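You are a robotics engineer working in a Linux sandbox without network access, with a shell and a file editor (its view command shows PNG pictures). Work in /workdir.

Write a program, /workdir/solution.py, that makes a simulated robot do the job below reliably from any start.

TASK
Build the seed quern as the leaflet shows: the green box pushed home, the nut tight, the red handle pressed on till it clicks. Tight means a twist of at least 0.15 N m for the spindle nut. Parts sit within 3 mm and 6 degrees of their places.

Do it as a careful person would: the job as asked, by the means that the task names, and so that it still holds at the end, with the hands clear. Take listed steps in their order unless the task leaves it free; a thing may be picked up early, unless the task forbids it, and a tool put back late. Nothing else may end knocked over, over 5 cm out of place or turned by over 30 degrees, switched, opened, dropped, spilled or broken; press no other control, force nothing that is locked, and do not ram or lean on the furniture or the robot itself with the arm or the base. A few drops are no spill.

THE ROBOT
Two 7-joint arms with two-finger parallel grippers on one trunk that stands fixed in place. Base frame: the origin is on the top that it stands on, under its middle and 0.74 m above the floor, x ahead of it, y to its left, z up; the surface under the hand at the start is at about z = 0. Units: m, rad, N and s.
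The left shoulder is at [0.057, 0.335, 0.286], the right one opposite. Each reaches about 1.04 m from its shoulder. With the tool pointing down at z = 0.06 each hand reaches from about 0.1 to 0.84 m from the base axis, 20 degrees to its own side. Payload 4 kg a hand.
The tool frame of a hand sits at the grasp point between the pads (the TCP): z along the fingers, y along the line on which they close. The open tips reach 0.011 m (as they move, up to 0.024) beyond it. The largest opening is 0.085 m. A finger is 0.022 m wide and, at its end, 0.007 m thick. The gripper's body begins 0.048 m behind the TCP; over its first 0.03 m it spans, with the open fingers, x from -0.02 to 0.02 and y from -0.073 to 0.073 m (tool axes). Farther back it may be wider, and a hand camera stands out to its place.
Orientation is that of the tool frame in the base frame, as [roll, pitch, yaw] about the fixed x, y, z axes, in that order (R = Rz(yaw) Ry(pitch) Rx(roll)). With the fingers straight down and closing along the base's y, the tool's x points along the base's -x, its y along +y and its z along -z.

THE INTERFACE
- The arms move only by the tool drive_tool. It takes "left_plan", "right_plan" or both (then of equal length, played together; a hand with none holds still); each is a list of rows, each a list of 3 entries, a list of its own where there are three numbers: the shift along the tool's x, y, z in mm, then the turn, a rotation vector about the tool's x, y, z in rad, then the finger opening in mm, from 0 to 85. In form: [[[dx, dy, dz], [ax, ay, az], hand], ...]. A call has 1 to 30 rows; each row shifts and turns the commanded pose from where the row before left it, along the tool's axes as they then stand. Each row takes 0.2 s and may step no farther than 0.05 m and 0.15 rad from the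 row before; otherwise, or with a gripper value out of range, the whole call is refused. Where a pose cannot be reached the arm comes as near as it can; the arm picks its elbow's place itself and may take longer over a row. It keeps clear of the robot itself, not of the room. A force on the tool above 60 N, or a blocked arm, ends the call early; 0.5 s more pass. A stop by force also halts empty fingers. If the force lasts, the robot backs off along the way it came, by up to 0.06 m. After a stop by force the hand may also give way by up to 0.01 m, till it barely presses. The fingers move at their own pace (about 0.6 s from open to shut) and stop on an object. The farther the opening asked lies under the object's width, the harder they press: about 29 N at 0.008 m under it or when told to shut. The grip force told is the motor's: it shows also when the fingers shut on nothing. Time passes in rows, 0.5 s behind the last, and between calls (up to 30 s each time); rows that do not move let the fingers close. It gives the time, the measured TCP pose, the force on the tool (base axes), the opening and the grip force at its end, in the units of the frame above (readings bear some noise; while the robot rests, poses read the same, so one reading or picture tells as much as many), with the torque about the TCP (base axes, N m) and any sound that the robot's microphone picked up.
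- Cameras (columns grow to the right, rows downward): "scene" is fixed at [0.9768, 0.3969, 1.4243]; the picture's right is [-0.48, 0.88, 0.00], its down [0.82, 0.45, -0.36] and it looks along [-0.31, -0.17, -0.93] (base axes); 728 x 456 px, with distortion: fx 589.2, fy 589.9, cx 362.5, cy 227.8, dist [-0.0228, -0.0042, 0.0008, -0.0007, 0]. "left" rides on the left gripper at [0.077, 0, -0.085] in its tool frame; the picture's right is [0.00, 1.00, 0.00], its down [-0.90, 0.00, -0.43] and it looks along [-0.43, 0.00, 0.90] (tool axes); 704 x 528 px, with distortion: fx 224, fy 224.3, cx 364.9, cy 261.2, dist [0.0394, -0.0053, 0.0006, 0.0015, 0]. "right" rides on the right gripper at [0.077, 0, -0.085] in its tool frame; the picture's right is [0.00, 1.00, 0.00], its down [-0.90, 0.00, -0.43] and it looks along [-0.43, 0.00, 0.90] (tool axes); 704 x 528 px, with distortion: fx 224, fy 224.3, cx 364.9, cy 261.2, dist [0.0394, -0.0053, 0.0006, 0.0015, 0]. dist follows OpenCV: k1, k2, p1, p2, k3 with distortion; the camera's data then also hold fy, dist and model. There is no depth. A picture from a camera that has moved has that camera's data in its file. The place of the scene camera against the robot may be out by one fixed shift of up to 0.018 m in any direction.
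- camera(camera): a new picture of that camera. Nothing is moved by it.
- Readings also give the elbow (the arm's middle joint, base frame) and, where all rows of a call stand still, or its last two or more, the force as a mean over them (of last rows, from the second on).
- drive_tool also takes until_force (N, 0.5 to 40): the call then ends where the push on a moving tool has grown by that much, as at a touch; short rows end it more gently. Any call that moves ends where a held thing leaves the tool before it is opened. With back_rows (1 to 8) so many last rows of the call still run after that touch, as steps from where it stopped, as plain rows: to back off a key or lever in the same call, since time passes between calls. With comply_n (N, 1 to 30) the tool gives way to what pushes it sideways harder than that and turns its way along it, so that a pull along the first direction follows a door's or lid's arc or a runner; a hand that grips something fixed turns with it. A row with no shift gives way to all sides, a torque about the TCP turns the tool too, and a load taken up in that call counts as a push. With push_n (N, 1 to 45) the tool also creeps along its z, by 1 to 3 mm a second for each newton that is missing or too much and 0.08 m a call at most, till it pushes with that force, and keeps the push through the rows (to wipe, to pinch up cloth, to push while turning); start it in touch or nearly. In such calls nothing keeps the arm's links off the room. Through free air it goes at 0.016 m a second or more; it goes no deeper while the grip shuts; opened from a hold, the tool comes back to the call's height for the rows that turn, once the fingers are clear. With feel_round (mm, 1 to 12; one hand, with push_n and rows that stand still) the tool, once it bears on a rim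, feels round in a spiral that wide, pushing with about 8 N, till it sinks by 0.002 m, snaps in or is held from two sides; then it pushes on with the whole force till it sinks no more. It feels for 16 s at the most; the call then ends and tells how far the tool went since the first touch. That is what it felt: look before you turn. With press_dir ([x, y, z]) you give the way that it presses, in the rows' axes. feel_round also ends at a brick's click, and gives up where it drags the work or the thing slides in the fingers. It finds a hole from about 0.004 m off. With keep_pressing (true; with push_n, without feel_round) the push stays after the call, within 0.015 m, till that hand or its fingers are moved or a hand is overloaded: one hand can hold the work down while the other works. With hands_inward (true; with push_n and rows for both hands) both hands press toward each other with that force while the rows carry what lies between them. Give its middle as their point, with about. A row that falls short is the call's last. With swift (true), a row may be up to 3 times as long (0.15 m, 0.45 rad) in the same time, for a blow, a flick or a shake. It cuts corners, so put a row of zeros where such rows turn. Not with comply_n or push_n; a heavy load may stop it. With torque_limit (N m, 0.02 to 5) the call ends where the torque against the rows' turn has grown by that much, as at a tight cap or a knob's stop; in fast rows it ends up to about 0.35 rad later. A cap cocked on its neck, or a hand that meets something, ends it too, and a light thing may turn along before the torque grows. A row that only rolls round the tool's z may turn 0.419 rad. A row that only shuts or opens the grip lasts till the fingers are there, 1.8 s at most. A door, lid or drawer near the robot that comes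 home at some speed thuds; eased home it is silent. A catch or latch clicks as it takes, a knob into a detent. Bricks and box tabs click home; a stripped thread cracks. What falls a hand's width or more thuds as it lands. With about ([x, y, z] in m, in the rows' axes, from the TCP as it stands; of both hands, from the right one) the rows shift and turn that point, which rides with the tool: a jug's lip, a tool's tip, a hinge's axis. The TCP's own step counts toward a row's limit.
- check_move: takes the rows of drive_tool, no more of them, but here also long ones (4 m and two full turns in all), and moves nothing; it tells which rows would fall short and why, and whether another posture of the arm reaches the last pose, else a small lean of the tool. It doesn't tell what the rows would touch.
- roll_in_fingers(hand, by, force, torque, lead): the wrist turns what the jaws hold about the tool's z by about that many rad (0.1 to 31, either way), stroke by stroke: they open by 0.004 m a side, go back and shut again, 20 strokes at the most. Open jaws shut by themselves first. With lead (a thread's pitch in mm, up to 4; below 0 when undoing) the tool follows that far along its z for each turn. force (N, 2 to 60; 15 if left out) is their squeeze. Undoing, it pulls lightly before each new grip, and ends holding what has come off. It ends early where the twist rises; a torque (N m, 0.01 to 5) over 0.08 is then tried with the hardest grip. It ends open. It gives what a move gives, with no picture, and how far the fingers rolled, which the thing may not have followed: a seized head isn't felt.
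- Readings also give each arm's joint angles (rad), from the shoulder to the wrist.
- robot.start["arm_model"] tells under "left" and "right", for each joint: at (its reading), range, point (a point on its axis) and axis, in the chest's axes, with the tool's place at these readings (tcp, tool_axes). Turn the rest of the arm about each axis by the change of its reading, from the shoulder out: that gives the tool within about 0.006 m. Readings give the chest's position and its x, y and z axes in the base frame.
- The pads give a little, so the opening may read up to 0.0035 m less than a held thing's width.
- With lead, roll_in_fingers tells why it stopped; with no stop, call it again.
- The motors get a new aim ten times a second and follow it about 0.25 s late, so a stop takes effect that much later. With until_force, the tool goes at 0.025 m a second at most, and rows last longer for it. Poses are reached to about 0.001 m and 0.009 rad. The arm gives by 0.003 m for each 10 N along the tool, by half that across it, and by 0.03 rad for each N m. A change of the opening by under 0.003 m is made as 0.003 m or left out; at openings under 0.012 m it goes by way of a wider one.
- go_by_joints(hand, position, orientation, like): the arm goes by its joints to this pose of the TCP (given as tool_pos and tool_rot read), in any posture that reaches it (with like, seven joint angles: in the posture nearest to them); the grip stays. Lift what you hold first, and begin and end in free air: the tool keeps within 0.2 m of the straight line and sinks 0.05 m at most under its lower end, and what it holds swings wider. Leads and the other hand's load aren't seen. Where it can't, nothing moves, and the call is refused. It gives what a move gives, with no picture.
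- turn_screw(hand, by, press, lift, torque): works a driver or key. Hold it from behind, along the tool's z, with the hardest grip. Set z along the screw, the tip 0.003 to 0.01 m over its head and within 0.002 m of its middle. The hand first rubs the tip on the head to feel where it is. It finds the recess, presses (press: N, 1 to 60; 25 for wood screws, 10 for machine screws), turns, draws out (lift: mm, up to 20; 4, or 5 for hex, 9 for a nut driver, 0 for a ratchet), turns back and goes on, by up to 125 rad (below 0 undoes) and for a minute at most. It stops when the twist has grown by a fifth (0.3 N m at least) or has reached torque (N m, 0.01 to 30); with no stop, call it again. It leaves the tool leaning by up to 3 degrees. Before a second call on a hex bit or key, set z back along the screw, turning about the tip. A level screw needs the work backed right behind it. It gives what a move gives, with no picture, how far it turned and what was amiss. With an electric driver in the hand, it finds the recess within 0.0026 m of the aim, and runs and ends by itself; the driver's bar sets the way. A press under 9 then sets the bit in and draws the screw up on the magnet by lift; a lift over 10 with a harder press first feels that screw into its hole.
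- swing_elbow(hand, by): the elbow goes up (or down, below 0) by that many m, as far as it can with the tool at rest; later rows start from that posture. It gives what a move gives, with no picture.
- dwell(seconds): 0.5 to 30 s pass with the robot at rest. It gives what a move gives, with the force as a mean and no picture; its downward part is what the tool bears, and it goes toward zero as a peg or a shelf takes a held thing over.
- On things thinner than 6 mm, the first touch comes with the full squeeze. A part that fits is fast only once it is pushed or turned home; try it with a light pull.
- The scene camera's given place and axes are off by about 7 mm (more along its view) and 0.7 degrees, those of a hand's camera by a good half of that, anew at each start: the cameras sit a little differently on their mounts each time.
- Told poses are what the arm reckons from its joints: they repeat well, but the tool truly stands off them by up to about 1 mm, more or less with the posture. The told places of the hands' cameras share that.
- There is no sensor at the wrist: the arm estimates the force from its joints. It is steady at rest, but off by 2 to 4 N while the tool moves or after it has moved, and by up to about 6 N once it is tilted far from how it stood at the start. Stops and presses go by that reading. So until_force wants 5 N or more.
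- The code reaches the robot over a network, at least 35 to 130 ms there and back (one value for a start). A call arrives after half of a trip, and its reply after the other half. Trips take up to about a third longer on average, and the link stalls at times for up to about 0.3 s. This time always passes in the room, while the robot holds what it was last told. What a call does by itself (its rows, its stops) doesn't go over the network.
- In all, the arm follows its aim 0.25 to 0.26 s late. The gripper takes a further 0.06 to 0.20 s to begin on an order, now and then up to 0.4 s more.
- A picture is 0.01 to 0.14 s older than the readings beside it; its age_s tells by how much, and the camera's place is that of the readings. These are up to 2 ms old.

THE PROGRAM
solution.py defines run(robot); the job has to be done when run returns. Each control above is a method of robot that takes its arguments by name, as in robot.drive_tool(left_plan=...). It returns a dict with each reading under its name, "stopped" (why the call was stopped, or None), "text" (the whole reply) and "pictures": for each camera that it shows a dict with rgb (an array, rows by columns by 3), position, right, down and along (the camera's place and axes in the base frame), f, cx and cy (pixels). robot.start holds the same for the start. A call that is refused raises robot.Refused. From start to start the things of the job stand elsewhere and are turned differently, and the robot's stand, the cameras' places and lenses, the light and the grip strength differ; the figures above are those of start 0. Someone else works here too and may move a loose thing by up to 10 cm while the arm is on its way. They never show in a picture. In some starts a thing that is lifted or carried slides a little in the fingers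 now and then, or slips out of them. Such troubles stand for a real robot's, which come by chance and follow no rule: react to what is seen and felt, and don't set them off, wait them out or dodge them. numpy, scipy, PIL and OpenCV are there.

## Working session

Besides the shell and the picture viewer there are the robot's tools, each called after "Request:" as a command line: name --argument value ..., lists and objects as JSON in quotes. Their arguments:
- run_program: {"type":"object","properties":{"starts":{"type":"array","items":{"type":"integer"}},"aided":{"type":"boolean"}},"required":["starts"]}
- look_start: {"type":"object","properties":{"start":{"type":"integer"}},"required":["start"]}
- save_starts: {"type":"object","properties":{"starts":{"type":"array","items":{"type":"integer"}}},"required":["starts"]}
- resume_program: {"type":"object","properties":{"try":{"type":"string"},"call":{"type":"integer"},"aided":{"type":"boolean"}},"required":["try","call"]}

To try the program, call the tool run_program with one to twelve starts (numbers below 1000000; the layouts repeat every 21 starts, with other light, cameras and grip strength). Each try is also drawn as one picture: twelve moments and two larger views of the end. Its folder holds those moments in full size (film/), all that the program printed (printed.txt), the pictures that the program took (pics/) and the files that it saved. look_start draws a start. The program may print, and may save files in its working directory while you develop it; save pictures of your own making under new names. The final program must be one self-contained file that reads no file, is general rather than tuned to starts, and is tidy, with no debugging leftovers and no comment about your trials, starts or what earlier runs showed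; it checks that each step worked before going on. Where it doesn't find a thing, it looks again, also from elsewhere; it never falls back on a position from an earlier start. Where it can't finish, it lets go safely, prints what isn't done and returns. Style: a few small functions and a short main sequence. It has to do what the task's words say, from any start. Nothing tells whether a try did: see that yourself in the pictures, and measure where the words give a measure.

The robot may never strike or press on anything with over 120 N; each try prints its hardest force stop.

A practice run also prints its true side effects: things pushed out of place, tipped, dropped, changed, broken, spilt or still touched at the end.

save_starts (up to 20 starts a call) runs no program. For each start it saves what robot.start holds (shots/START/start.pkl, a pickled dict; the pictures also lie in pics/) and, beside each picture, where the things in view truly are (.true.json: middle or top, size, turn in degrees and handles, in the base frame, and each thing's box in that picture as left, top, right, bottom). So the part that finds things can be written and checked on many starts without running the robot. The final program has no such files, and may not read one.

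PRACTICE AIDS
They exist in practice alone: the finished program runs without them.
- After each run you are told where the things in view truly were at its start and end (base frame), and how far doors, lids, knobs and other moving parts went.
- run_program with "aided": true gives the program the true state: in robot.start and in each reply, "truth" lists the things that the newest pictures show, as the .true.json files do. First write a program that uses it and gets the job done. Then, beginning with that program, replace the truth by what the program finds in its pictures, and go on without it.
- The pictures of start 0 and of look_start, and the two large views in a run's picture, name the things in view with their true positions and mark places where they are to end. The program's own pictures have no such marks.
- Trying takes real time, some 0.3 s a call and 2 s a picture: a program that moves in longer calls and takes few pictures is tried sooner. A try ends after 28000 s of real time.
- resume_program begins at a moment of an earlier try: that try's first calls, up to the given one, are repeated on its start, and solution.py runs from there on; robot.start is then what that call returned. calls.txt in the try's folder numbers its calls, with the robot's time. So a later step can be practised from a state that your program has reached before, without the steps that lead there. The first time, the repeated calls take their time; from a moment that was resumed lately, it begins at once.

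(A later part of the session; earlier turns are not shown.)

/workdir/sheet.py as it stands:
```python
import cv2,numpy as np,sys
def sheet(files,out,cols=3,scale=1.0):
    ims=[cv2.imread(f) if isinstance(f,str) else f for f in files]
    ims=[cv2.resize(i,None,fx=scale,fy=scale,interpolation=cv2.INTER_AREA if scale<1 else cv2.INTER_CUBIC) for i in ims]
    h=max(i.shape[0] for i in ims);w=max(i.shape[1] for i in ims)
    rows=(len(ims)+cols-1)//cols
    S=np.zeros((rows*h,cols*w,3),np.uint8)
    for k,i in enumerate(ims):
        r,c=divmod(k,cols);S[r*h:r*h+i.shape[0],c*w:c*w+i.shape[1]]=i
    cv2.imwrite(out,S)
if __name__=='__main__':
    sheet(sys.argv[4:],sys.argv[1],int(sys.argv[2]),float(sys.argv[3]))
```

View /workdir/v/a.png

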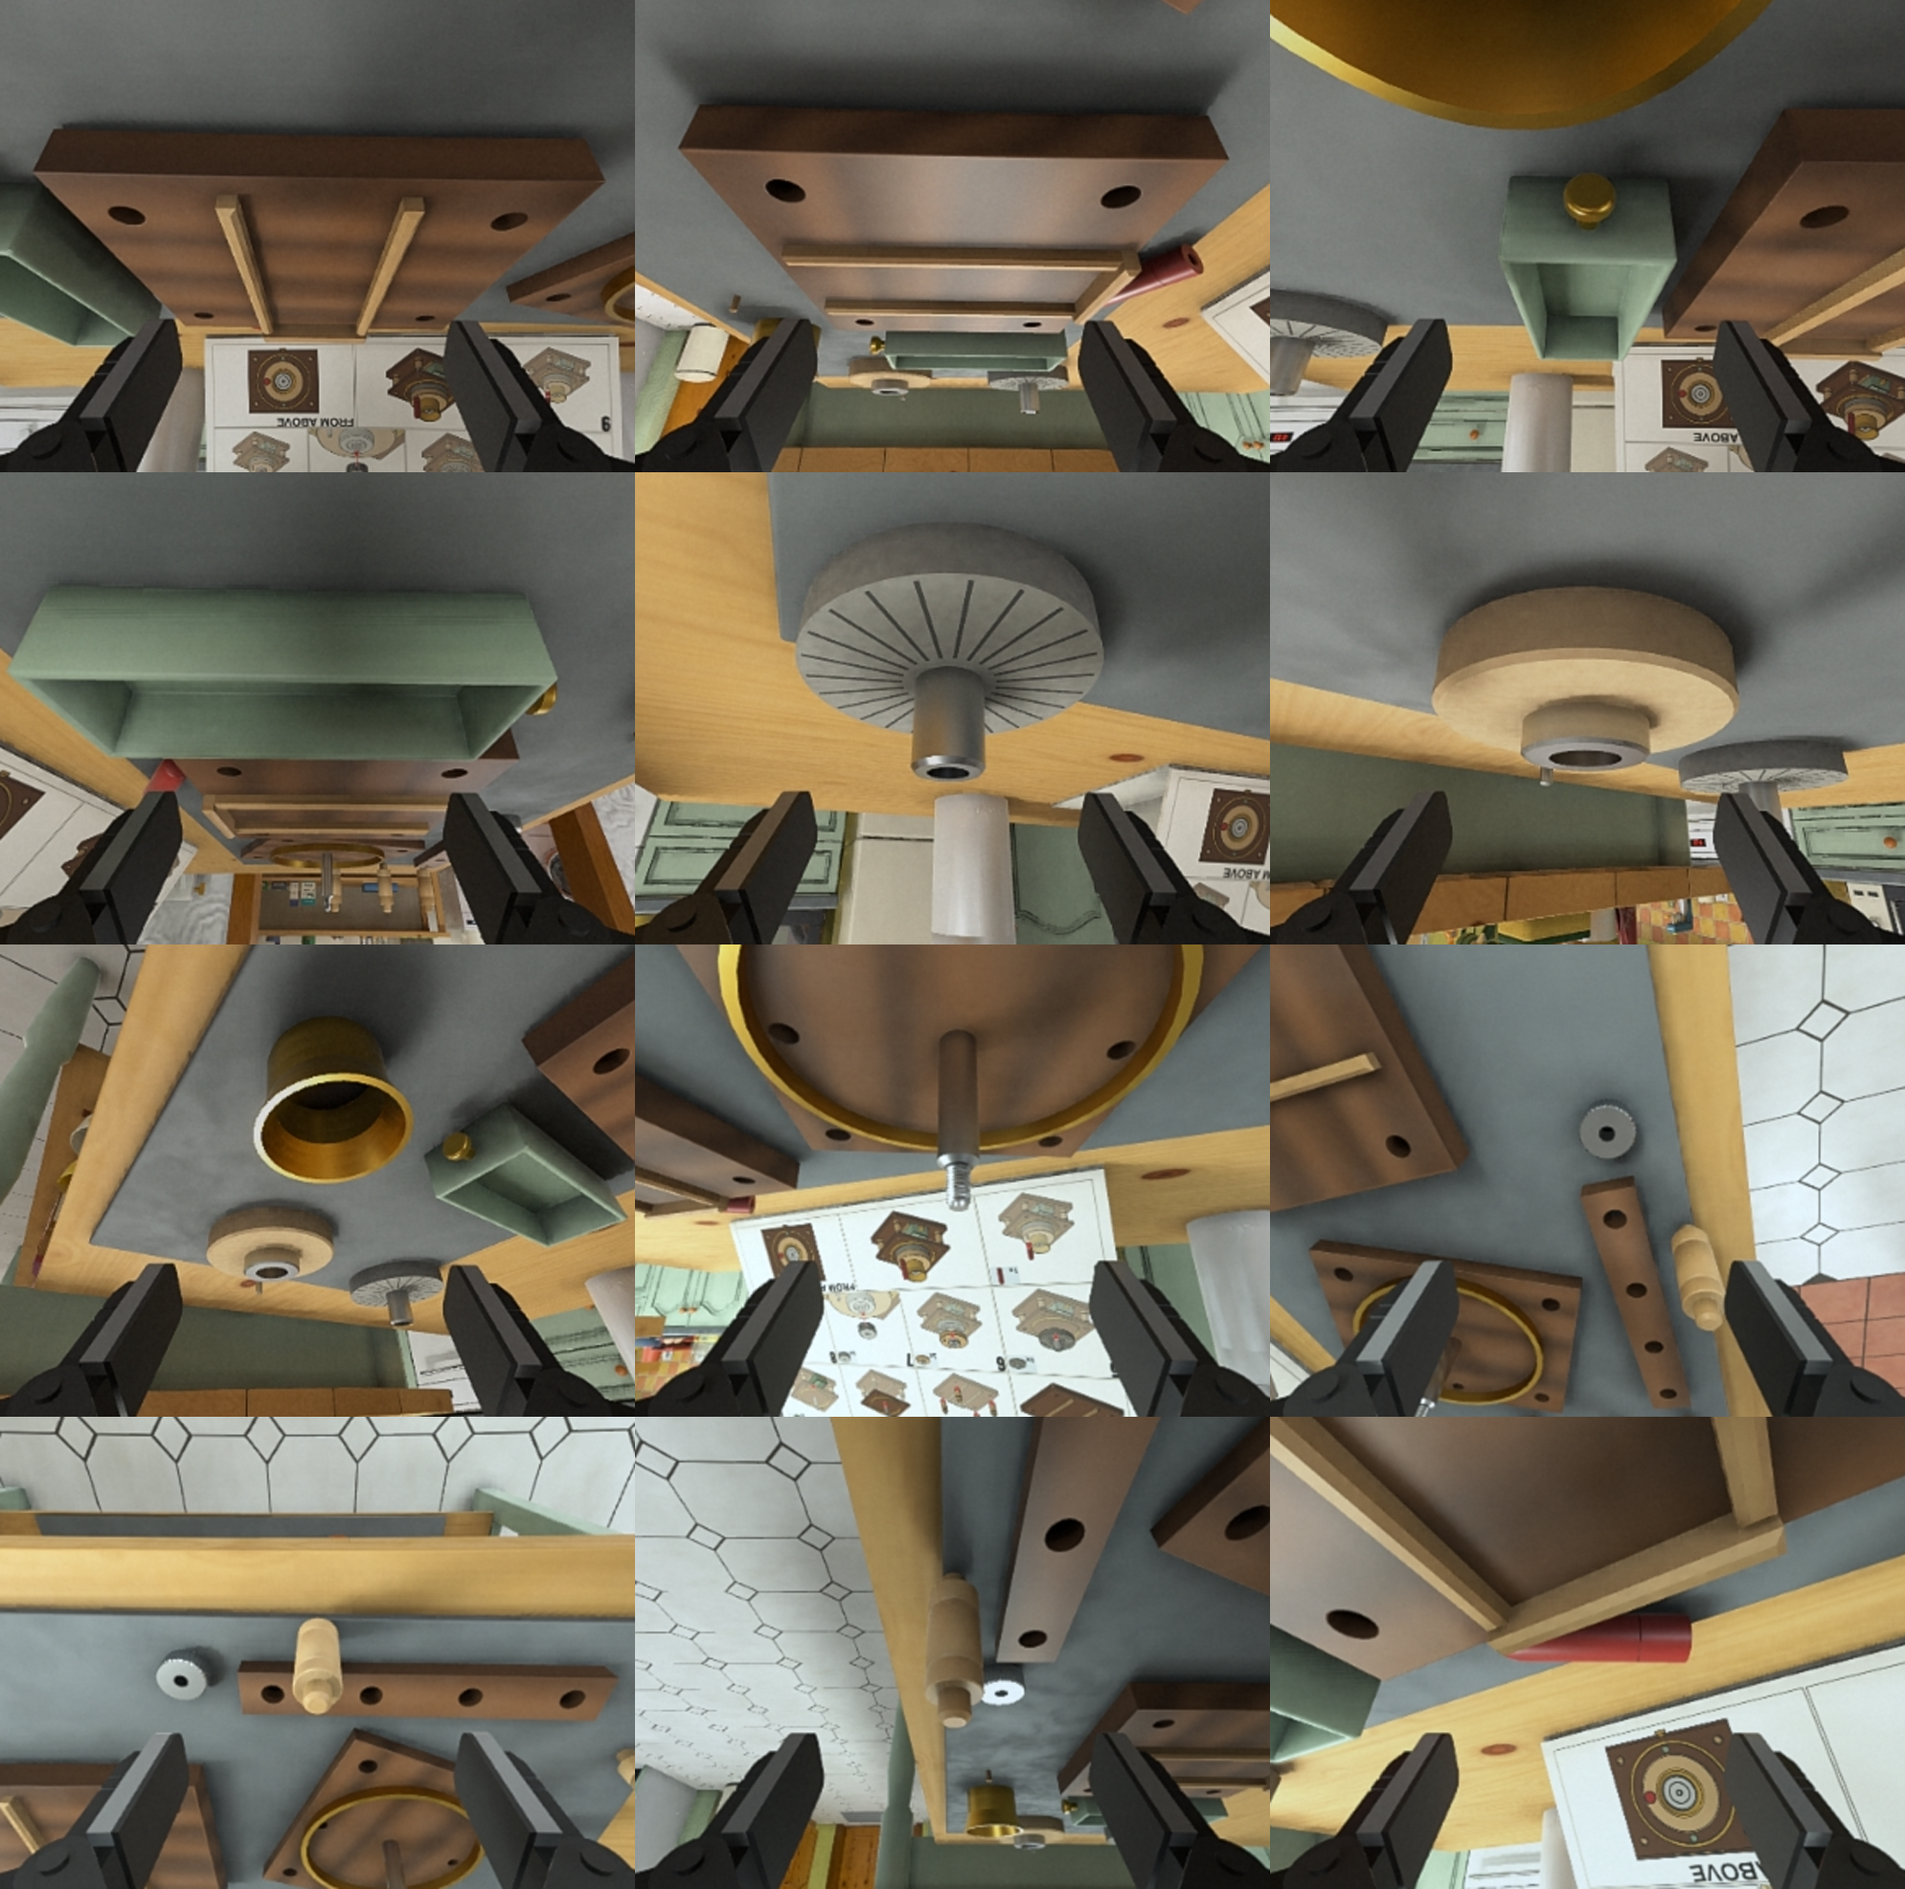

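```bash
cd /workdir; cat > geo.py <<'E'
# offline measuring tools
import numpy as np, cv2, pickle
from scipy.spatial.transform import Rotation as Rot
from scipy.ndimage import map_coordinates
from scipy.optimize import least_squares
def pose(p=(0,0,0),R=np.eye(3)):
    T=np.eye(4);T[:3,:3]=R;T[:3,3]=p;return T
def twist(v): return pose(v[:3],Rot.from_rotvec(np.array(v[3:])/100).as_matrix())
def Rz(a): return Rot.from_euler('z',a,degrees=True).as_matrix()
def carry(T,P): return P@T[:3,:3].T+T[:3,3]
inv=np.linalg.inv
class View:
    def __init__(s,pic,side=None):
        s.rgb=pic['rgb'];s.side=side
        u,_,vt=np.linalg.svd(np.array([pic['right'],pic['down'],pic['along']]).T)
        s.told=pose(np.array(pic['position'])*1000,u@vt);s.T=s.told
        s.f=np.array([pic['f'],pic['fy']]);s.c=np.array([pic['cx'],pic['cy']]);s.d=pic['dist']
        s.img=cv2.GaussianBlur(np.sqrt(s.rgb.astype(np.float32)+8)*16,(0,0),0.6)
    def project(s,P,T=None):
        T=s.T if T is None else T
        Q=(P-T[:3,3])@T[:3,:3];z=np.maximum(Q[...,2],1);x=Q[...,0]/z;y=Q[...,1]/z
        k1,k2,p1,p2,_=s.d;r2=np.minimum(x*x+y*y,6);g=1+k1*r2+k2*r2*r2
        return np.stack([x*g+2*p1*x*y+p2*(r2+2*x*x),y*g+p1*(r2+2*y*y)+2*p2*x*y],-1)*s.f+s.c
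    def ray(s,uv):
        K=np.array([[s.f[0],0,s.c[0]],[0,s.f[1],s.c[1]],[0,0,1]])
        n=cv2.undistortPoints(np.array(uv,float).reshape(-1,1,2),K,np.array(s.d,float)).reshape(-1,2)
        return np.c_[n,np.ones(len(n))]@s.T[:3,:3].T
    def onplane(s,uv,z):
        d=s.ray(uv);return s.T[:3,3]+d*((z-s.T[2,3])/d[:,2:])
def load(f):
    L=pickle.load(open(f,'rb'));V=[]
    for l in L:
        v=View(l['r']['pictures'][l['side']],l['side']);v.r=l['r'];v.tag=l['tag']
        v.tool=pose(np.array(v.r[v.side+'_tool_pos'])*1000,Rot.from_euler('xyz',v.r[v.side+'_tool_rot']).as_matrix());V.append(v)
    return V
def ortho(v,T,w,h,s=4):
    x,y=np.meshgrid(np.arange(-w*s,w*s)/s,-np.arange(-h*s,h*s)/s)
    uv=v.project(carry(T,np.stack([x,y,0*x],-1))).astype(np.float32)
    im=cv2.remap(v.rgb,uv[...,0],uv[...,1],cv2.INTER_CUBIC)[...,::-1].copy()
    for k in range(-(w//10)*10,w+1,10):
        cv2.line(im,((k+w)*s,0),((k+w)*s,8),(0,255,255));
        if k%20==0: cv2.putText(im,str(k),((k+w)*s-8,20),0,.35,(0,255,255))
    for k in range(-(h//10)*10,h+1,10):
        cv2.line(im,(0,(h-k)*s),(8,(h-k)*s),(0,255,255))
        if k%20==0: cv2.putText(im,str(k),(10,(h-k)*s+4),0,.35,(0,255,255))
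    return im
E
cat > ba.py <<'E'
from geo import *
V=load('runs/005_start0/scan.pkl')
sift=cv2.SIFT_create(contrastThreshold=0.015)
res={}
for side in ('left','right'):
    W=[v for v in V if v.side==side]
    st=np.array([v.rgb.mean(2) for v in W]);m=(np.percentile(st,80,0)<75).astype(np.uint8)
    m=cv2.dilate(m,np.ones((15,15)));cv2.imwrite(f'v/mask_{side}.png',m*255)
    F=[sift.detectAndCompute(cv2.resize(cv2.cvtColor(v.rgb,cv2.COLOR_RGB2GRAY),None,fx=1,fy=1),1-m) for v in W]
    M=[]
    for i in range(len(W)):
        for j in range(i):
            ms=[a for a,b in cv2.BFMatcher().knnMatch(F[i][1],F[j][1],k=2) if a.distance<0.7*b.distance]
            if len(ms)<5: continue
            a=np.array([F[i][0][x.queryIdx].pt for x in ms])-.25;b=np.array([F[j][0][x.trainIdx].pt for x in ms])-.25
            ra=W[i].ray(a)@W[i].T[:3,:3];rb=W[j].ray(b)@W[j].T[:3,:3]
            M.append((i,j,ra/np.linalg.norm(ra,axis=1)[:,None],rb/np.linalg.norm(rb,axis=1)[:,None]))
    def f(x):
        X=twist(x);o=[]
        for i,j,ra,rb in M:
            A=W[i].told@X;B=W[j].told@X;t=A[:3,3]-B[:3,3];a=ra@A[:3,:3].T;b=rb@B[:3,:3].T
            if np.linalg.norm(t)<30: continue
            na=np.cross(t,a);nb=np.cross(t,b)
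            o.append(224*(na*b).sum(1)/np.sqrt((na**2).sum(1)+(nb**2).sum(1)))
        return np.concatenate(o)
    x=np.zeros(6)
    for s in (3,1,.4): x=least_squares(f,x,loss='cauchy',f_scale=s).x
    r=f(x);print(side,x.round(2),len(r),np.percentile(abs(r),[25,50,75]).round(2),np.percentile(abs(f(0*x)),[25,50,75]).round(2))
    res[side]=x
pickle.dump(res,open('he0.pkl','wb'))
E
time python3 ba.py
```

```text
Traceback (most recent call last):
  File "/workdir/ba.py", line 2, in <module>
    V=load('runs/005_start0/scan.pkl')
  File "/workdir/geo.py", line 34, in load
    v.tool=pose(np.array(v.r[v.side+'_tool_pos'])*1000,Rot.from_euler('xyz',v.r[v.side+'_tool_rot']).as_matrix());V.append(v)
                         ~~~^^^^^^^^^^^^^^^^^^^^
KeyError: 'left_tool_pos'

real	0m0.770s
user	0m0.683s
sys	0m0.168s
```

```bash
cd /workdir; sed -i '/v.tool=pose/c\        V.append(v)' geo.py; time python3 ba.py; python3 - <<'E'
from geo import *
for i in (0,1,2,3,4,5):
  s=pickle.load(open(f'shots/{i}/start.pkl','rb'))
  for side in ('left','right'):
    v=View(s['pictures'][side]);T=pose(np.array(s[side+'_tool_pos'])*1000,Rot.from_euler('xyz',s[side+'_tool_rot']).as_matrix())
    X=inv(T)@v.T;print(i,side,X[:3,3].round(2),X[:3,2].round(4),X[:3,0].round(4),v.f,v.c,v.d,v.rgb.shape)
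L=pickle.load(open('runs/005_start0/scan.pkl','rb'));print({k:v for k,v in L[0]['r'].items() if k not in('pictures','truth')})
E
```

```text
left [ 1.32 -2.25  2.04 -0.23  0.16 -0.54] 5020 [ 6.37 34.18 85.47] [ 6.25 34.51 85.89]
right [-0.78 -0.24  4.19  0.42  0.01  0.06] 6300 [ 2.29 30.01 77.29] [ 2.49 29.83 76.98]
0 left [ 77.03  -0.71 -84.55] [-0.4301 -0.0012  0.9028] [8.0e-04 1.0e+00 1.7e-03] [224.  224.3] [364.9 261.2] [ 0.0394 -0.0053  0.0006  0.0015  0.    ] (528, 704, 3)
0 right [ 76.53   0.88 -84.95] [-0.4303 -0.0012  0.9027] [-1.1e-03  1.0e+00  8.0e-04] [224.  224.3] [364.9 261.2] [ 0.0394 -0.0053  0.0006  0.0015  0.    ] (528, 704, 3)
1 left [ 77.07   1.01 -84.54] [-4.311e-01 -8.000e-04  9.023e-01] [-9.e-04  1.e+00  5.e-04] [224.  224.3] [364.9 261.2] [ 0.0394 -0.0053  0.0006  0.0015  0.    ] (528, 704, 3)
1 right [ 76.6   -1.01 -84.8 ] [-4.306e-01  1.000e-04  9.025e-01] [-2.e-04  1.e+00 -2.e-04] [224.  224.3] [364.9 261.2] [ 0.0394 -0.0053  0.0006  0.0015  0.    ] (528, 704, 3)
2 left [ 75.8   -0.71 -84.1 ] [-0.429  -0.0016  0.9033] [3.0e-04 1.0e+00 1.9e-03] [224.  224.3] [364.9 261.2] [ 0.0394 -0.0053  0.0006  0.0015  0.    ] (528, 704, 3)
2 right [ 77.83   0.33 -85.06] [-0.4282 -0.0012  0.9037] [2.0e-04 1.0e+00 1.4e-03] [224.  224.3] [364.9 261.2] [ 0.0394 -0.0053  0.0006  0.0015  0.    ] (528, 704, 3)
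3 left [ 7.80e+01 -2.00e-02 -8.41e+01] [-4.307e-01  6.000e-04  9.025e-01] [1.5e-03 1.0e+00 1.0e-04] [224.  224.3] [364.9 261.2] [ 0.0394 -0.0053  0.0006  0.0015  0.    ] (528, 704, 3)
3 right [ 75.76   0.67 -85.2 ] [-0.4302 -0.0017  0.9027] [0.001  1.     0.0024] [224.  224.3] [364.9 261.2] [ 0.0394 -0.0053  0.0006  0.0015  0.    ] (528, 704, 3)
4 left [ 76.5  -1.  -84.3] [-0.4307  0.0011  0.9025] [ 2.0e-04  1.0e+00 -1.1e-03] [224.  224.3] [364.9 261.2] [ 0.0394 -0.0053  0.0006  0.0015  0.    ] (528, 704, 3)
4 right [ 77.43   0.5  -84.86] [-4.297e-01 -3.000e-04  9.030e-01] [-1.9e-03  1.0e+00 -6.0e-04] [224.  224.3] [364.9 261.2] [ 0.0394 -0.0053  0.0006  0.0015  0.    ] (528, 704, 3)
5 left [ 76.9   0.  -83.7] [-4.288e-01  2.000e-04  9.034e-01] [-6.e-04  1.e+00 -5.e-04] [224.  224.3] [364.9 261.2] [ 0.0394 -0.0053  0.0006  0.0015  0.    ] (528, 704, 3)
5 right [ 78.1  -0.2 -85.2] [-0.4286  0.      0.9035] [-6.e-04  1.e+00 -3.e-04] [224.  224.3] [364.9 261.2] [ 0.0394 -0.0053  0.0006  0.0015  0.    ] (528, 704, 3)
{'stopped': None, 'text': 'taken', 'taken': ''}
real	0m10.770s
user	0m16.910s
sys	0m0.712s
```

```bash
cd /workdir; cat > t1.py <<'E'
from geo import *
from sheet import sheet
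V=load('runs/005_start0/scan.pkl');he=pickle.load(open('he0.pkl','rb'))
for v in V: v.T=v.told@twist(he[v.side])
ims=[ortho(V[i],pose((483,117,29),Rz(89)),105,100,3) for i in (0,2)]+[ortho(V[i],pose((482,-125,21),Rz(156)),105,100,3) for i in (31,)]
# profiles: vertical plane through the axis, facing the camera
def prof(i,c,w=70,h=45,s=4,zc=45):
    d=V[i].T[:2,3]-c;d/=np.linalg.norm(d)
    R=np.array([[-d[1],0,d[0]],[d[0],0,d[1]],[0,1,0]])
    return ortho(V[i],pose((*c,zc),R),w,h,s)
sheet(ims,'v/a.png',3,1)
ims=[prof(16,(376,472)),prof(21,(562,447)),prof(25,(634,275)),prof(30,(482,-125)),prof(38,(679,-66)),prof(36,(679,-66))]
sheet(ims,'v/b.png',3,1)
sheet(['v/a.png','v/b.png'],'v/a.png',1,1)
E
python3 t1.py
```

```text
(no output)
```

View /workdir/v/a.png

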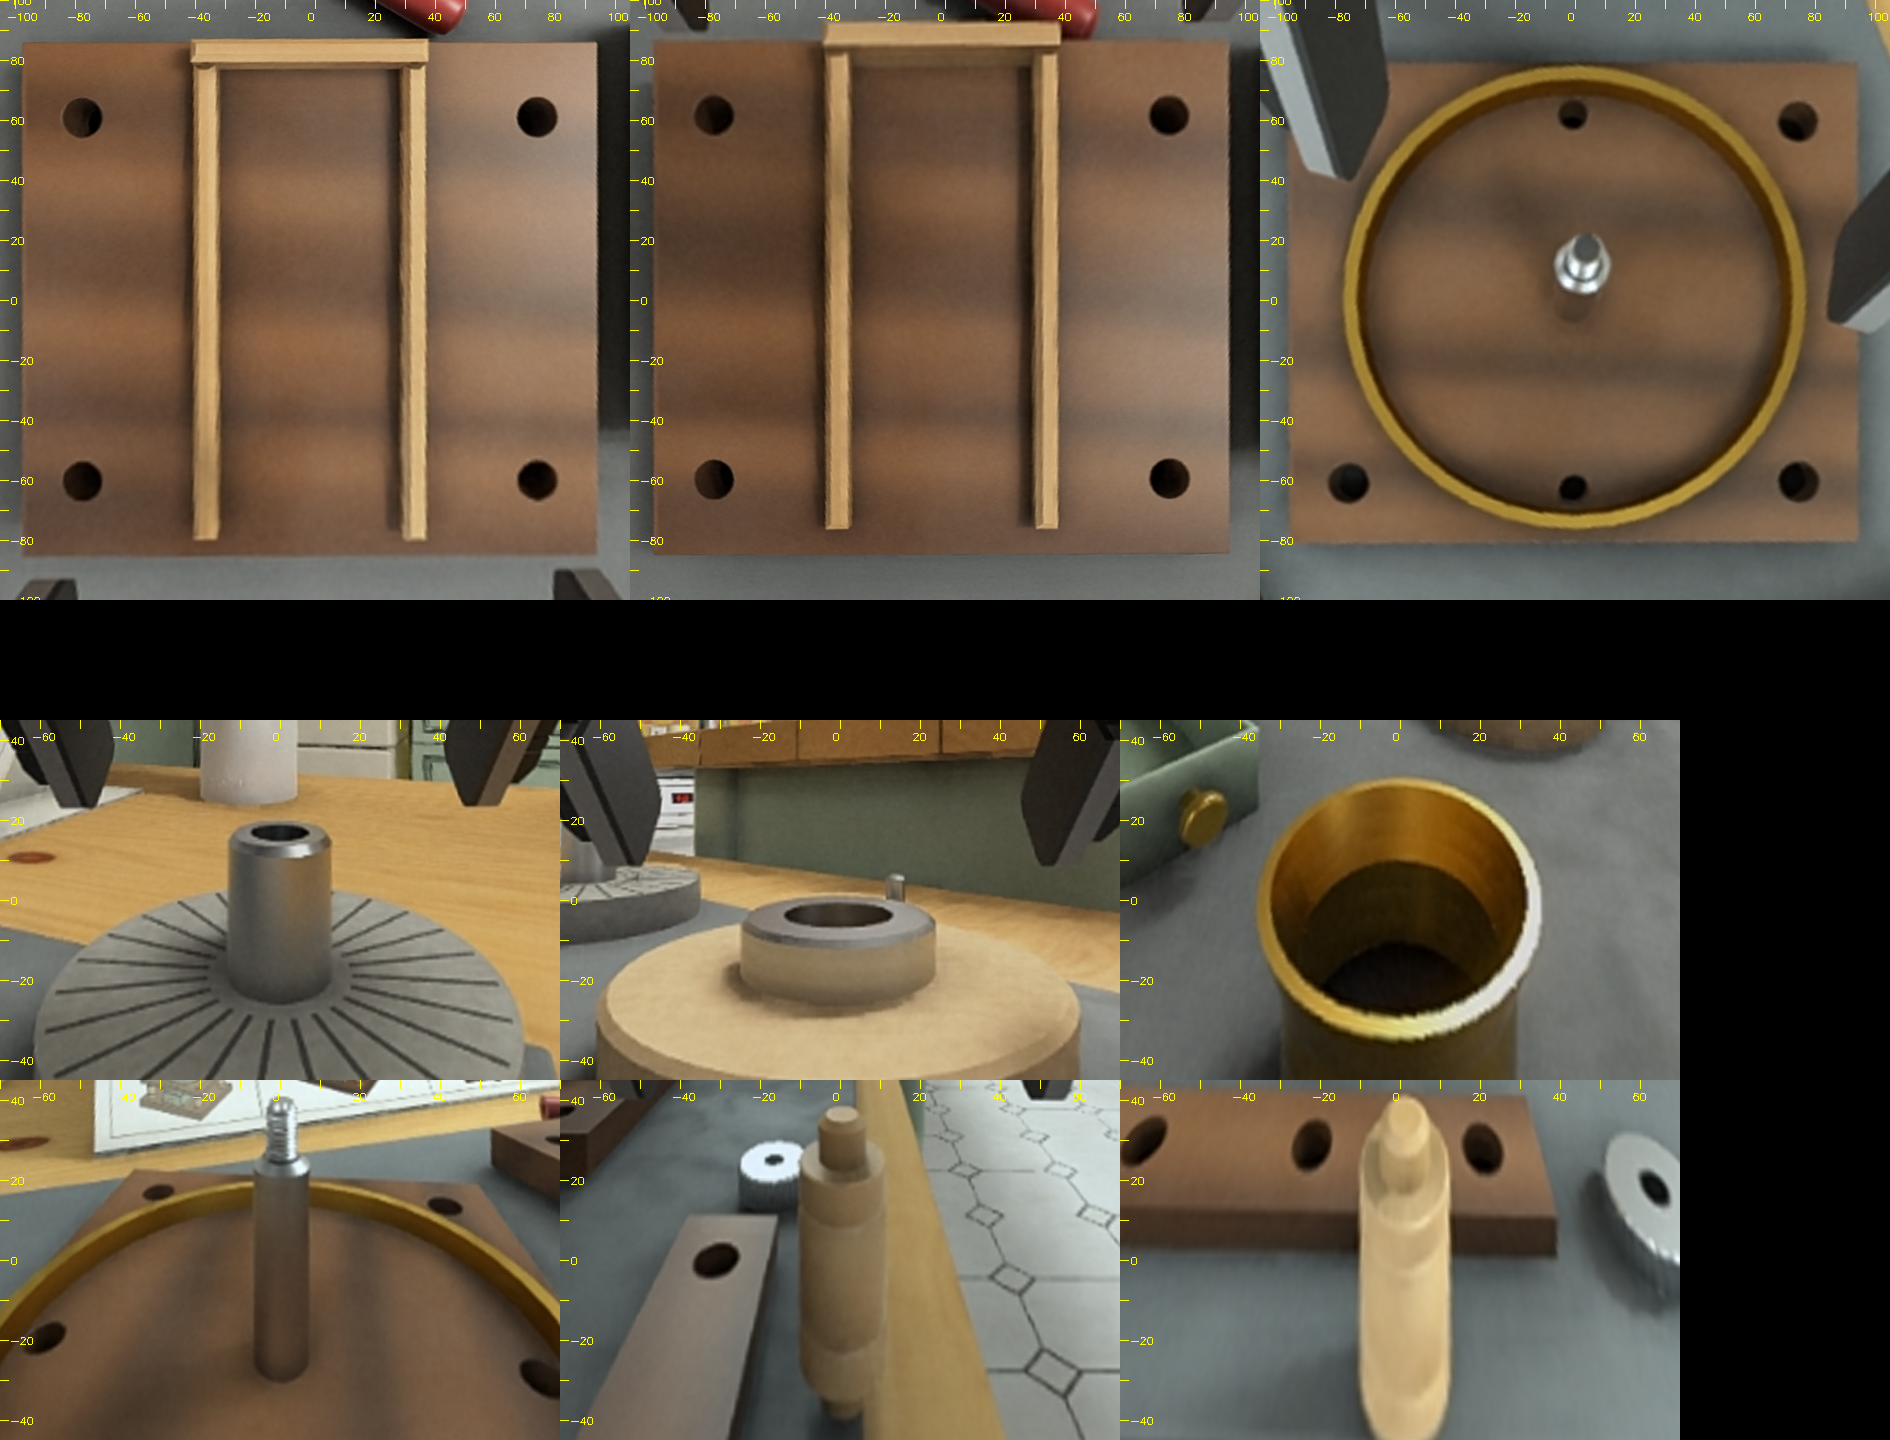

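```bash
cd /workdir; cat > shp.py <<'E'
from geo import *
import itertools
class Shape:
    """lathes: (T, profile, edge indices or None); blocks: (lo, hi); rings: (x,y,z,r); lines: (a,b)"""
    def __init__(s,lathes=(),blocks=(),rings=(),lines=()):
        s.lathes=[(T,np.array(p,float),e) for T,p,e in lathes];s.blocks=[np.array(b,float) for b in blocks];s.rings=rings;s.lines=list(lines)
    def inside(s,P,m=0.25):
        o=np.zeros(P.shape[:-1],bool)
        for lo,hi in s.blocks: o|=((P>lo+m)&(P<hi-m)).all(-1)
        for T,p,_ in s.lathes:
            Q=carry(inv(T),P);g=np.zeros((1200,1000),np.uint8)
            cv2.fillPoly(g,[np.int32(np.c_[p[:,0]*10,(p[:,1]+10)*10].round())],1)
            g=cv2.erode(g,np.ones((7,7)),borderType=cv2.BORDER_REPLICATE)
            r=np.clip(np.hypot(Q[...,0],Q[...,1])*10,0,999).astype(int);z=np.clip((Q[...,2]+10)*10,0,1199).astype(int)
            o|=g[z,r]>0
        return o
    def edges(s,eye):
        P=[];D=[];I=[]
        def add(p,d): P.append(p);D.append(d);I.append(np.full(len(p),len(I)))
        def ring(T,r,z,n=60):
            a=np.arange(n)*2*np.pi/n;add(carry(T,np.c_[r*np.cos(a),r*np.sin(a),z+0*a]),np.c_[-np.sin(a),np.cos(a),0*a]@T[:3,:3].T)
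        def line(a,b,n=12):
            a=np.array(a,float);b=np.array(b,float);t=np.linspace(.12,.88,n)[:,None];add(a+t*(b-a),np.tile((b-a)/np.linalg.norm(b-a),(n,1)))
        for x,y,z,r in s.rings: ring(pose((x,y,0)),r,z,30)
        for a,b in s.lines: line(a,b,20)
        for lo,hi in s.blocks:
            for k in range(3):
                for c in itertools.product((0,1),repeat=2):
                    a=lo.copy();o=[i for i in range(3) if i!=k]
                    for i,ci in zip(o,c): a[i]=(lo,hi)[ci][i]
                    b=a.copy();b[k]=hi[k];line(a,b,16)
        for T,p,e in s.lathes:
            E=carry(inv(T),eye);Dd=np.hypot(*E[:2]);az=np.arctan2(E[1],E[0])
            for i in e[0]: ring(T,*p[i])
            for i in e[1]:
                (r0,z0),(r1,z1)=p[i],p[i+1];nr,nz=z1-z0,r0-r1
                c=(nr*r0-nz*(E[2]-z0))/(nr*Dd);w=np.arccos(np.clip(c,-1,1))
                for a in (az+w,az-w):
                    line(*carry(T,np.array([[r*np.cos(a),r*np.sin(a),z] for r,z in (p[i],p[i+1])])),10)
        return np.concatenate(P),np.concatenate(D),np.concatenate(I)
    def visible(s,P,eye):
        d=eye-P;d/=np.linalg.norm(d,axis=1)[:,None]
        return ~s.inside(P[:,None]+d[:,None]*np.r_[0,np.geomspace(.6,150,50)][:,None]).any(1)
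MASK={s:cv2.imread(f'v/mask_{s}.png',0)>0 for s in('left','right')}
def match(v,T,P,D,reach):
    uv=v.project(carry(T,P));t=v.project(carry(T,P+.3*D))-uv;n=np.c_[-t[:,1],t[:,0]]/np.linalg.norm(t,axis=1)[:,None]
    o=np.arange(-reach-1.,reach+1.01,.25);g=(uv[:,None]+n[:,None]*o[:,None]).astype(np.float32)
    S=sum(cv2.remap(v.img,g[...,0]+k*n[:,1:].astype(np.float32),g[...,1]-k*n[:,:1].astype(np.float32),cv2.INTER_CUBIC) for k in(-1,0,1))/3
    G=np.linalg.norm(S[:,4:]-S[:,:-4],axis=2);o=o[2:-2]
    pk=(G[:,1:-1]>=G[:,:-2])&(G[:,1:-1]>G[:,2:]);sc=pk*np.minimum(G[:,1:-1],25)*np.exp(-.5*(o[1:-1]/(.6*reach))**2);j=sc.argmax(1)+1;i=np.arange(len(P))
    a,b,c=G[i,j-1],G[i,j],G[i,j+1];off=o[j]+.125*(a-c)/np.minimum(a-2*b+c,-1e-6)
    ij=uv.round().astype(int);ok=(ij>5).all(1)&(ij<[698,522]).all(1)&(sc.max(1)>0)&(b>4)
    ok&=~MASK[v.side][np.clip(ij[:,1],0,527),np.clip(ij[:,0],0,703)]
    return uv+n*off[:,None],n,ok,b
def fitshape(make,par,free,views,T0,dof,mounts=None,freemount=False,reaches=(4,3,2,1.5,1.5),perview=0.):
    par=dict(par);T0=T0.copy();sides=sorted({v.side for v in views})
    for v in views: v.extra=np.eye(4)
    for reach in reaches:
        sh=make(**par);M=[]
        for v in views:
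            v.T=v.told@mounts[v.side];Tv=v.extra@T0;eye=carry(inv(Tv),v.T[:3,3]);P,D,I=sh.edges(eye);tg,n,ok,b=match(v,Tv,P,D,reach);ok&=sh.visible(P,eye);M.append((tg,n,ok,np.sqrt(np.minimum(b,20)/20),eye,I))
        def un(x):
            p=dict(par);
            for k,d in zip(free,x): p[k]+=d
            x=x[len(free):];t=np.zeros(6);t[dof]=x[:len(dof)];x=x[len(dof):];m=dict(mounts)
            if freemount:
                for sd in sides: m[sd]=mounts[sd]@twist(x[:6]);x=x[6:]
            ex=[pose(x[3*i:3*i+3])@v.extra if perview else v.extra for i,v in enumerate(views)]
            return p,T0@twist(t),m,ex
        def f(x):
            p,T,m,ex=un(x);sh=make(**p);o=[]
            for v,e,(tg,n,ok,w,eye,I) in zip(views,ex,M):
                P=sh.edges(eye)[0][ok];o.append(((v.project(carry(e@T,P),v.told@m[v.side])-tg[ok])*n[ok]).sum(1)*w[ok])
            return np.concatenate(o)
        x=np.zeros(len(free)+len(dof)+6*len(sides)*freemount+3*len(views)*(perview>0));r=f(x)
        J=np.array([(f(np.eye(len(x))[i]*.01)-r)/.01 for i in range(len(x))]).T
        lam=np.full(len(x),.3);x0=0*x
        if perview: lam[-3*len(views):]=perview;x0[-3*len(views):]=-np.concatenate([v.extra[:3,3] for v in views])
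        for _ in range(8):
            e=r+J@x;w=1/(1+(e/(.25*reach))**2);x=np.linalg.solve(J.T@(J*w[:,None])+np.diag(lam),-J.T@(w*r)+lam*x0)
        par,T0,mounts,ex=un(x)
        for v,e_ in zip(views,ex): v.extra=e_
    for v in views: v.T=v.told@mounts[v.side]
    print('med',np.median(abs(e)).round(3),'n',len(e),'pos',T0[:3,3].round(2),Rot.from_matrix(T0[:3,:3]).as_euler('xyz',True).round(2),{k:round(float(x),2) for k,x in par.items()})
    if perview: print(np.array([v.extra[:3,3] for v in views]).round(2).T)
    return par,T0,mounts
def draw(v,sh,T,s=3,pad=12):
    T=getattr(v,'extra',np.eye(4))@T
    eye=carry(inv(T),v.T[:3,3]);P,D,I=sh.edges(eye);uv=v.project(carry(T,P[sh.visible(P,eye)]))
    lo=np.maximum(uv.min(0)-pad,0).astype(int);hi=np.minimum(uv.max(0)+pad,[703,527]).astype(int)
    if s>20: s=s/max(hi-lo)
    im=cv2.resize(v.rgb[lo[1]:hi[1],lo[0]:hi[0],::-1],None,fx=s,fy=s,interpolation=cv2.INTER_CUBIC)
    for u in (uv-lo+.5)*s-.5: cv2.circle(im,tuple(np.int32(u*16)),14,(0,255,0),-1,cv2.LINE_AA,4)
    return im
E
cat > t2.py <<'E'
from shp import *
from sheet import sheet
V=load('runs/005_start0/scan.pkl');he=pickle.load(open('he0.pkl','rb'))
mounts={k:twist(x) for k,x in he.items()}
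def base(W,L,H,hx,hy,hr,ri,ro,rh,rf,sy,sw,sh):
    return Shape(blocks=[((-W,-L,0),(W,L,H)),((ri,rf,H),(ro,sy,rh)),((-ro,rf,H),(-ri,sy,rh)),((-sw,sy,H),(sw,L,sh))],rings=[(a*hx,b*hy,H,hr) for a in(-1,1) for b in(-1,1)])
par=dict(W=95,L=85,H=20,hx=75,hy=60,hr=6.5,ri=30.5,ro=38,rh=28,rf=-77,sy=77,sw=38,sh=34)
for idx in ((0,1,2,3,4,5,6,7),(43,44,45,46,47,48)):
  views=[V[i] for i in idx]
  p,T,mounts=fitshape(base,par,[k for k in par if k not in('W','L')],views,pose((483,117,9),Rz(89)),[0,1,2,5],mounts,True,(5,4,3,2,1.5,1.5))
  p,T,mounts=fitshape(base,p,[k for k in par if k not in('W','L')],views,T,[0,1,2,5],mounts,True,(1.5,1.5),perview=20)
  for k,m in mounts.items(): print(k,m[:3,3].round(2),Rot.from_matrix(m[:3,:3]).as_rotvec(True).round(2))
  if idx[0]==0: sheet([draw(V[i],base(**p),T,900) for i in (1,6)],'v/a.png',2)
pickle.dump(mounts,open('he1.pkl','wb'))
E
time python3 t2.py
```

```text
med 0.211 n 4239 pos [482.3  115.37   9.55] [ 0.    0.   89.05] {'W': 95.0, 'L': 85.0, 'H': 21.43, 'hx': 75.15, 'hy': 60.09, 'hr': 6.39, 'ri': 29.77, 'ro': 36.96, 'rh': 27.48, 'rf': -75.1, 'sy': 76.23, 'sw': 36.97, 'sh': 31.15}
med 0.165 n 4255 pos [482.26 115.41   9.31] [ 0.    0.   89.05] {'W': 95.0, 'L': 85.0, 'H': 21.63, 'hx': 75.18, 'hy': 60.09, 'hr': 6.39, 'ri': 29.81, 'ro': 36.99, 'rh': 27.66, 'rf': -75.18, 'sy': 76.19, 'sw': 36.98, 'sh': 31.45}
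[[-0.1   0.12  0.13  0.18 -0.12 -0.01  0.02 -0.21]
 [-0.07 -0.11  0.21 -0.07 -0.21 -0.01  0.07  0.19]
 [ 0.01  0.17  0.07 -0.01 -0.   -0.2   0.08 -0.11]]
left [ 1.61 -2.67  1.48] [-0.28  0.05 -0.34]
right [-0.78 -0.24  4.19] [0.24 0.01 0.04]
med 0.203 n 3292 pos [483.67 117.55   8.9 ] [ 0.    0.   89.12] {'W': 95.0, 'L': 85.0, 'H': 22.24, 'hx': 75.23, 'hy': 60.13, 'hr': 6.34, 'ri': 29.81, 'ro': 37.09, 'rh': 28.07, 'rf': -75.28, 'sy': 76.33, 'sw': 37.17, 'sh': 31.6}
med 0.179 n 3268 pos [483.66 117.56   9.1 ] [ 0.    0.   89.11] {'W': 95.0, 'L': 85.0, 'H': 22.23, 'hx': 75.2, 'hy': 60.1, 'hr': 6.33, 'ri': 29.8, 'ro': 37.07, 'rh': 28.04, 'rf': -75.28, 'sy': 76.22, 'sw': 37.13, 'sh': 31.83}
[[ 0.01  0.05 -0.04 -0.    0.   -0.01]
 [ 0.02 -0.07  0.04  0.01 -0.01  0.01]
 [-0.19 -0.03  0.14  0.14  0.15 -0.22]]
left [ 1.61 -2.67  1.48] [-0.28  0.05 -0.34]
right [-0.81 -0.43  3.66] [0.16 0.03 0.02]
real	0m5.841s
user	0m7.327s
sys	0m0.317s
```

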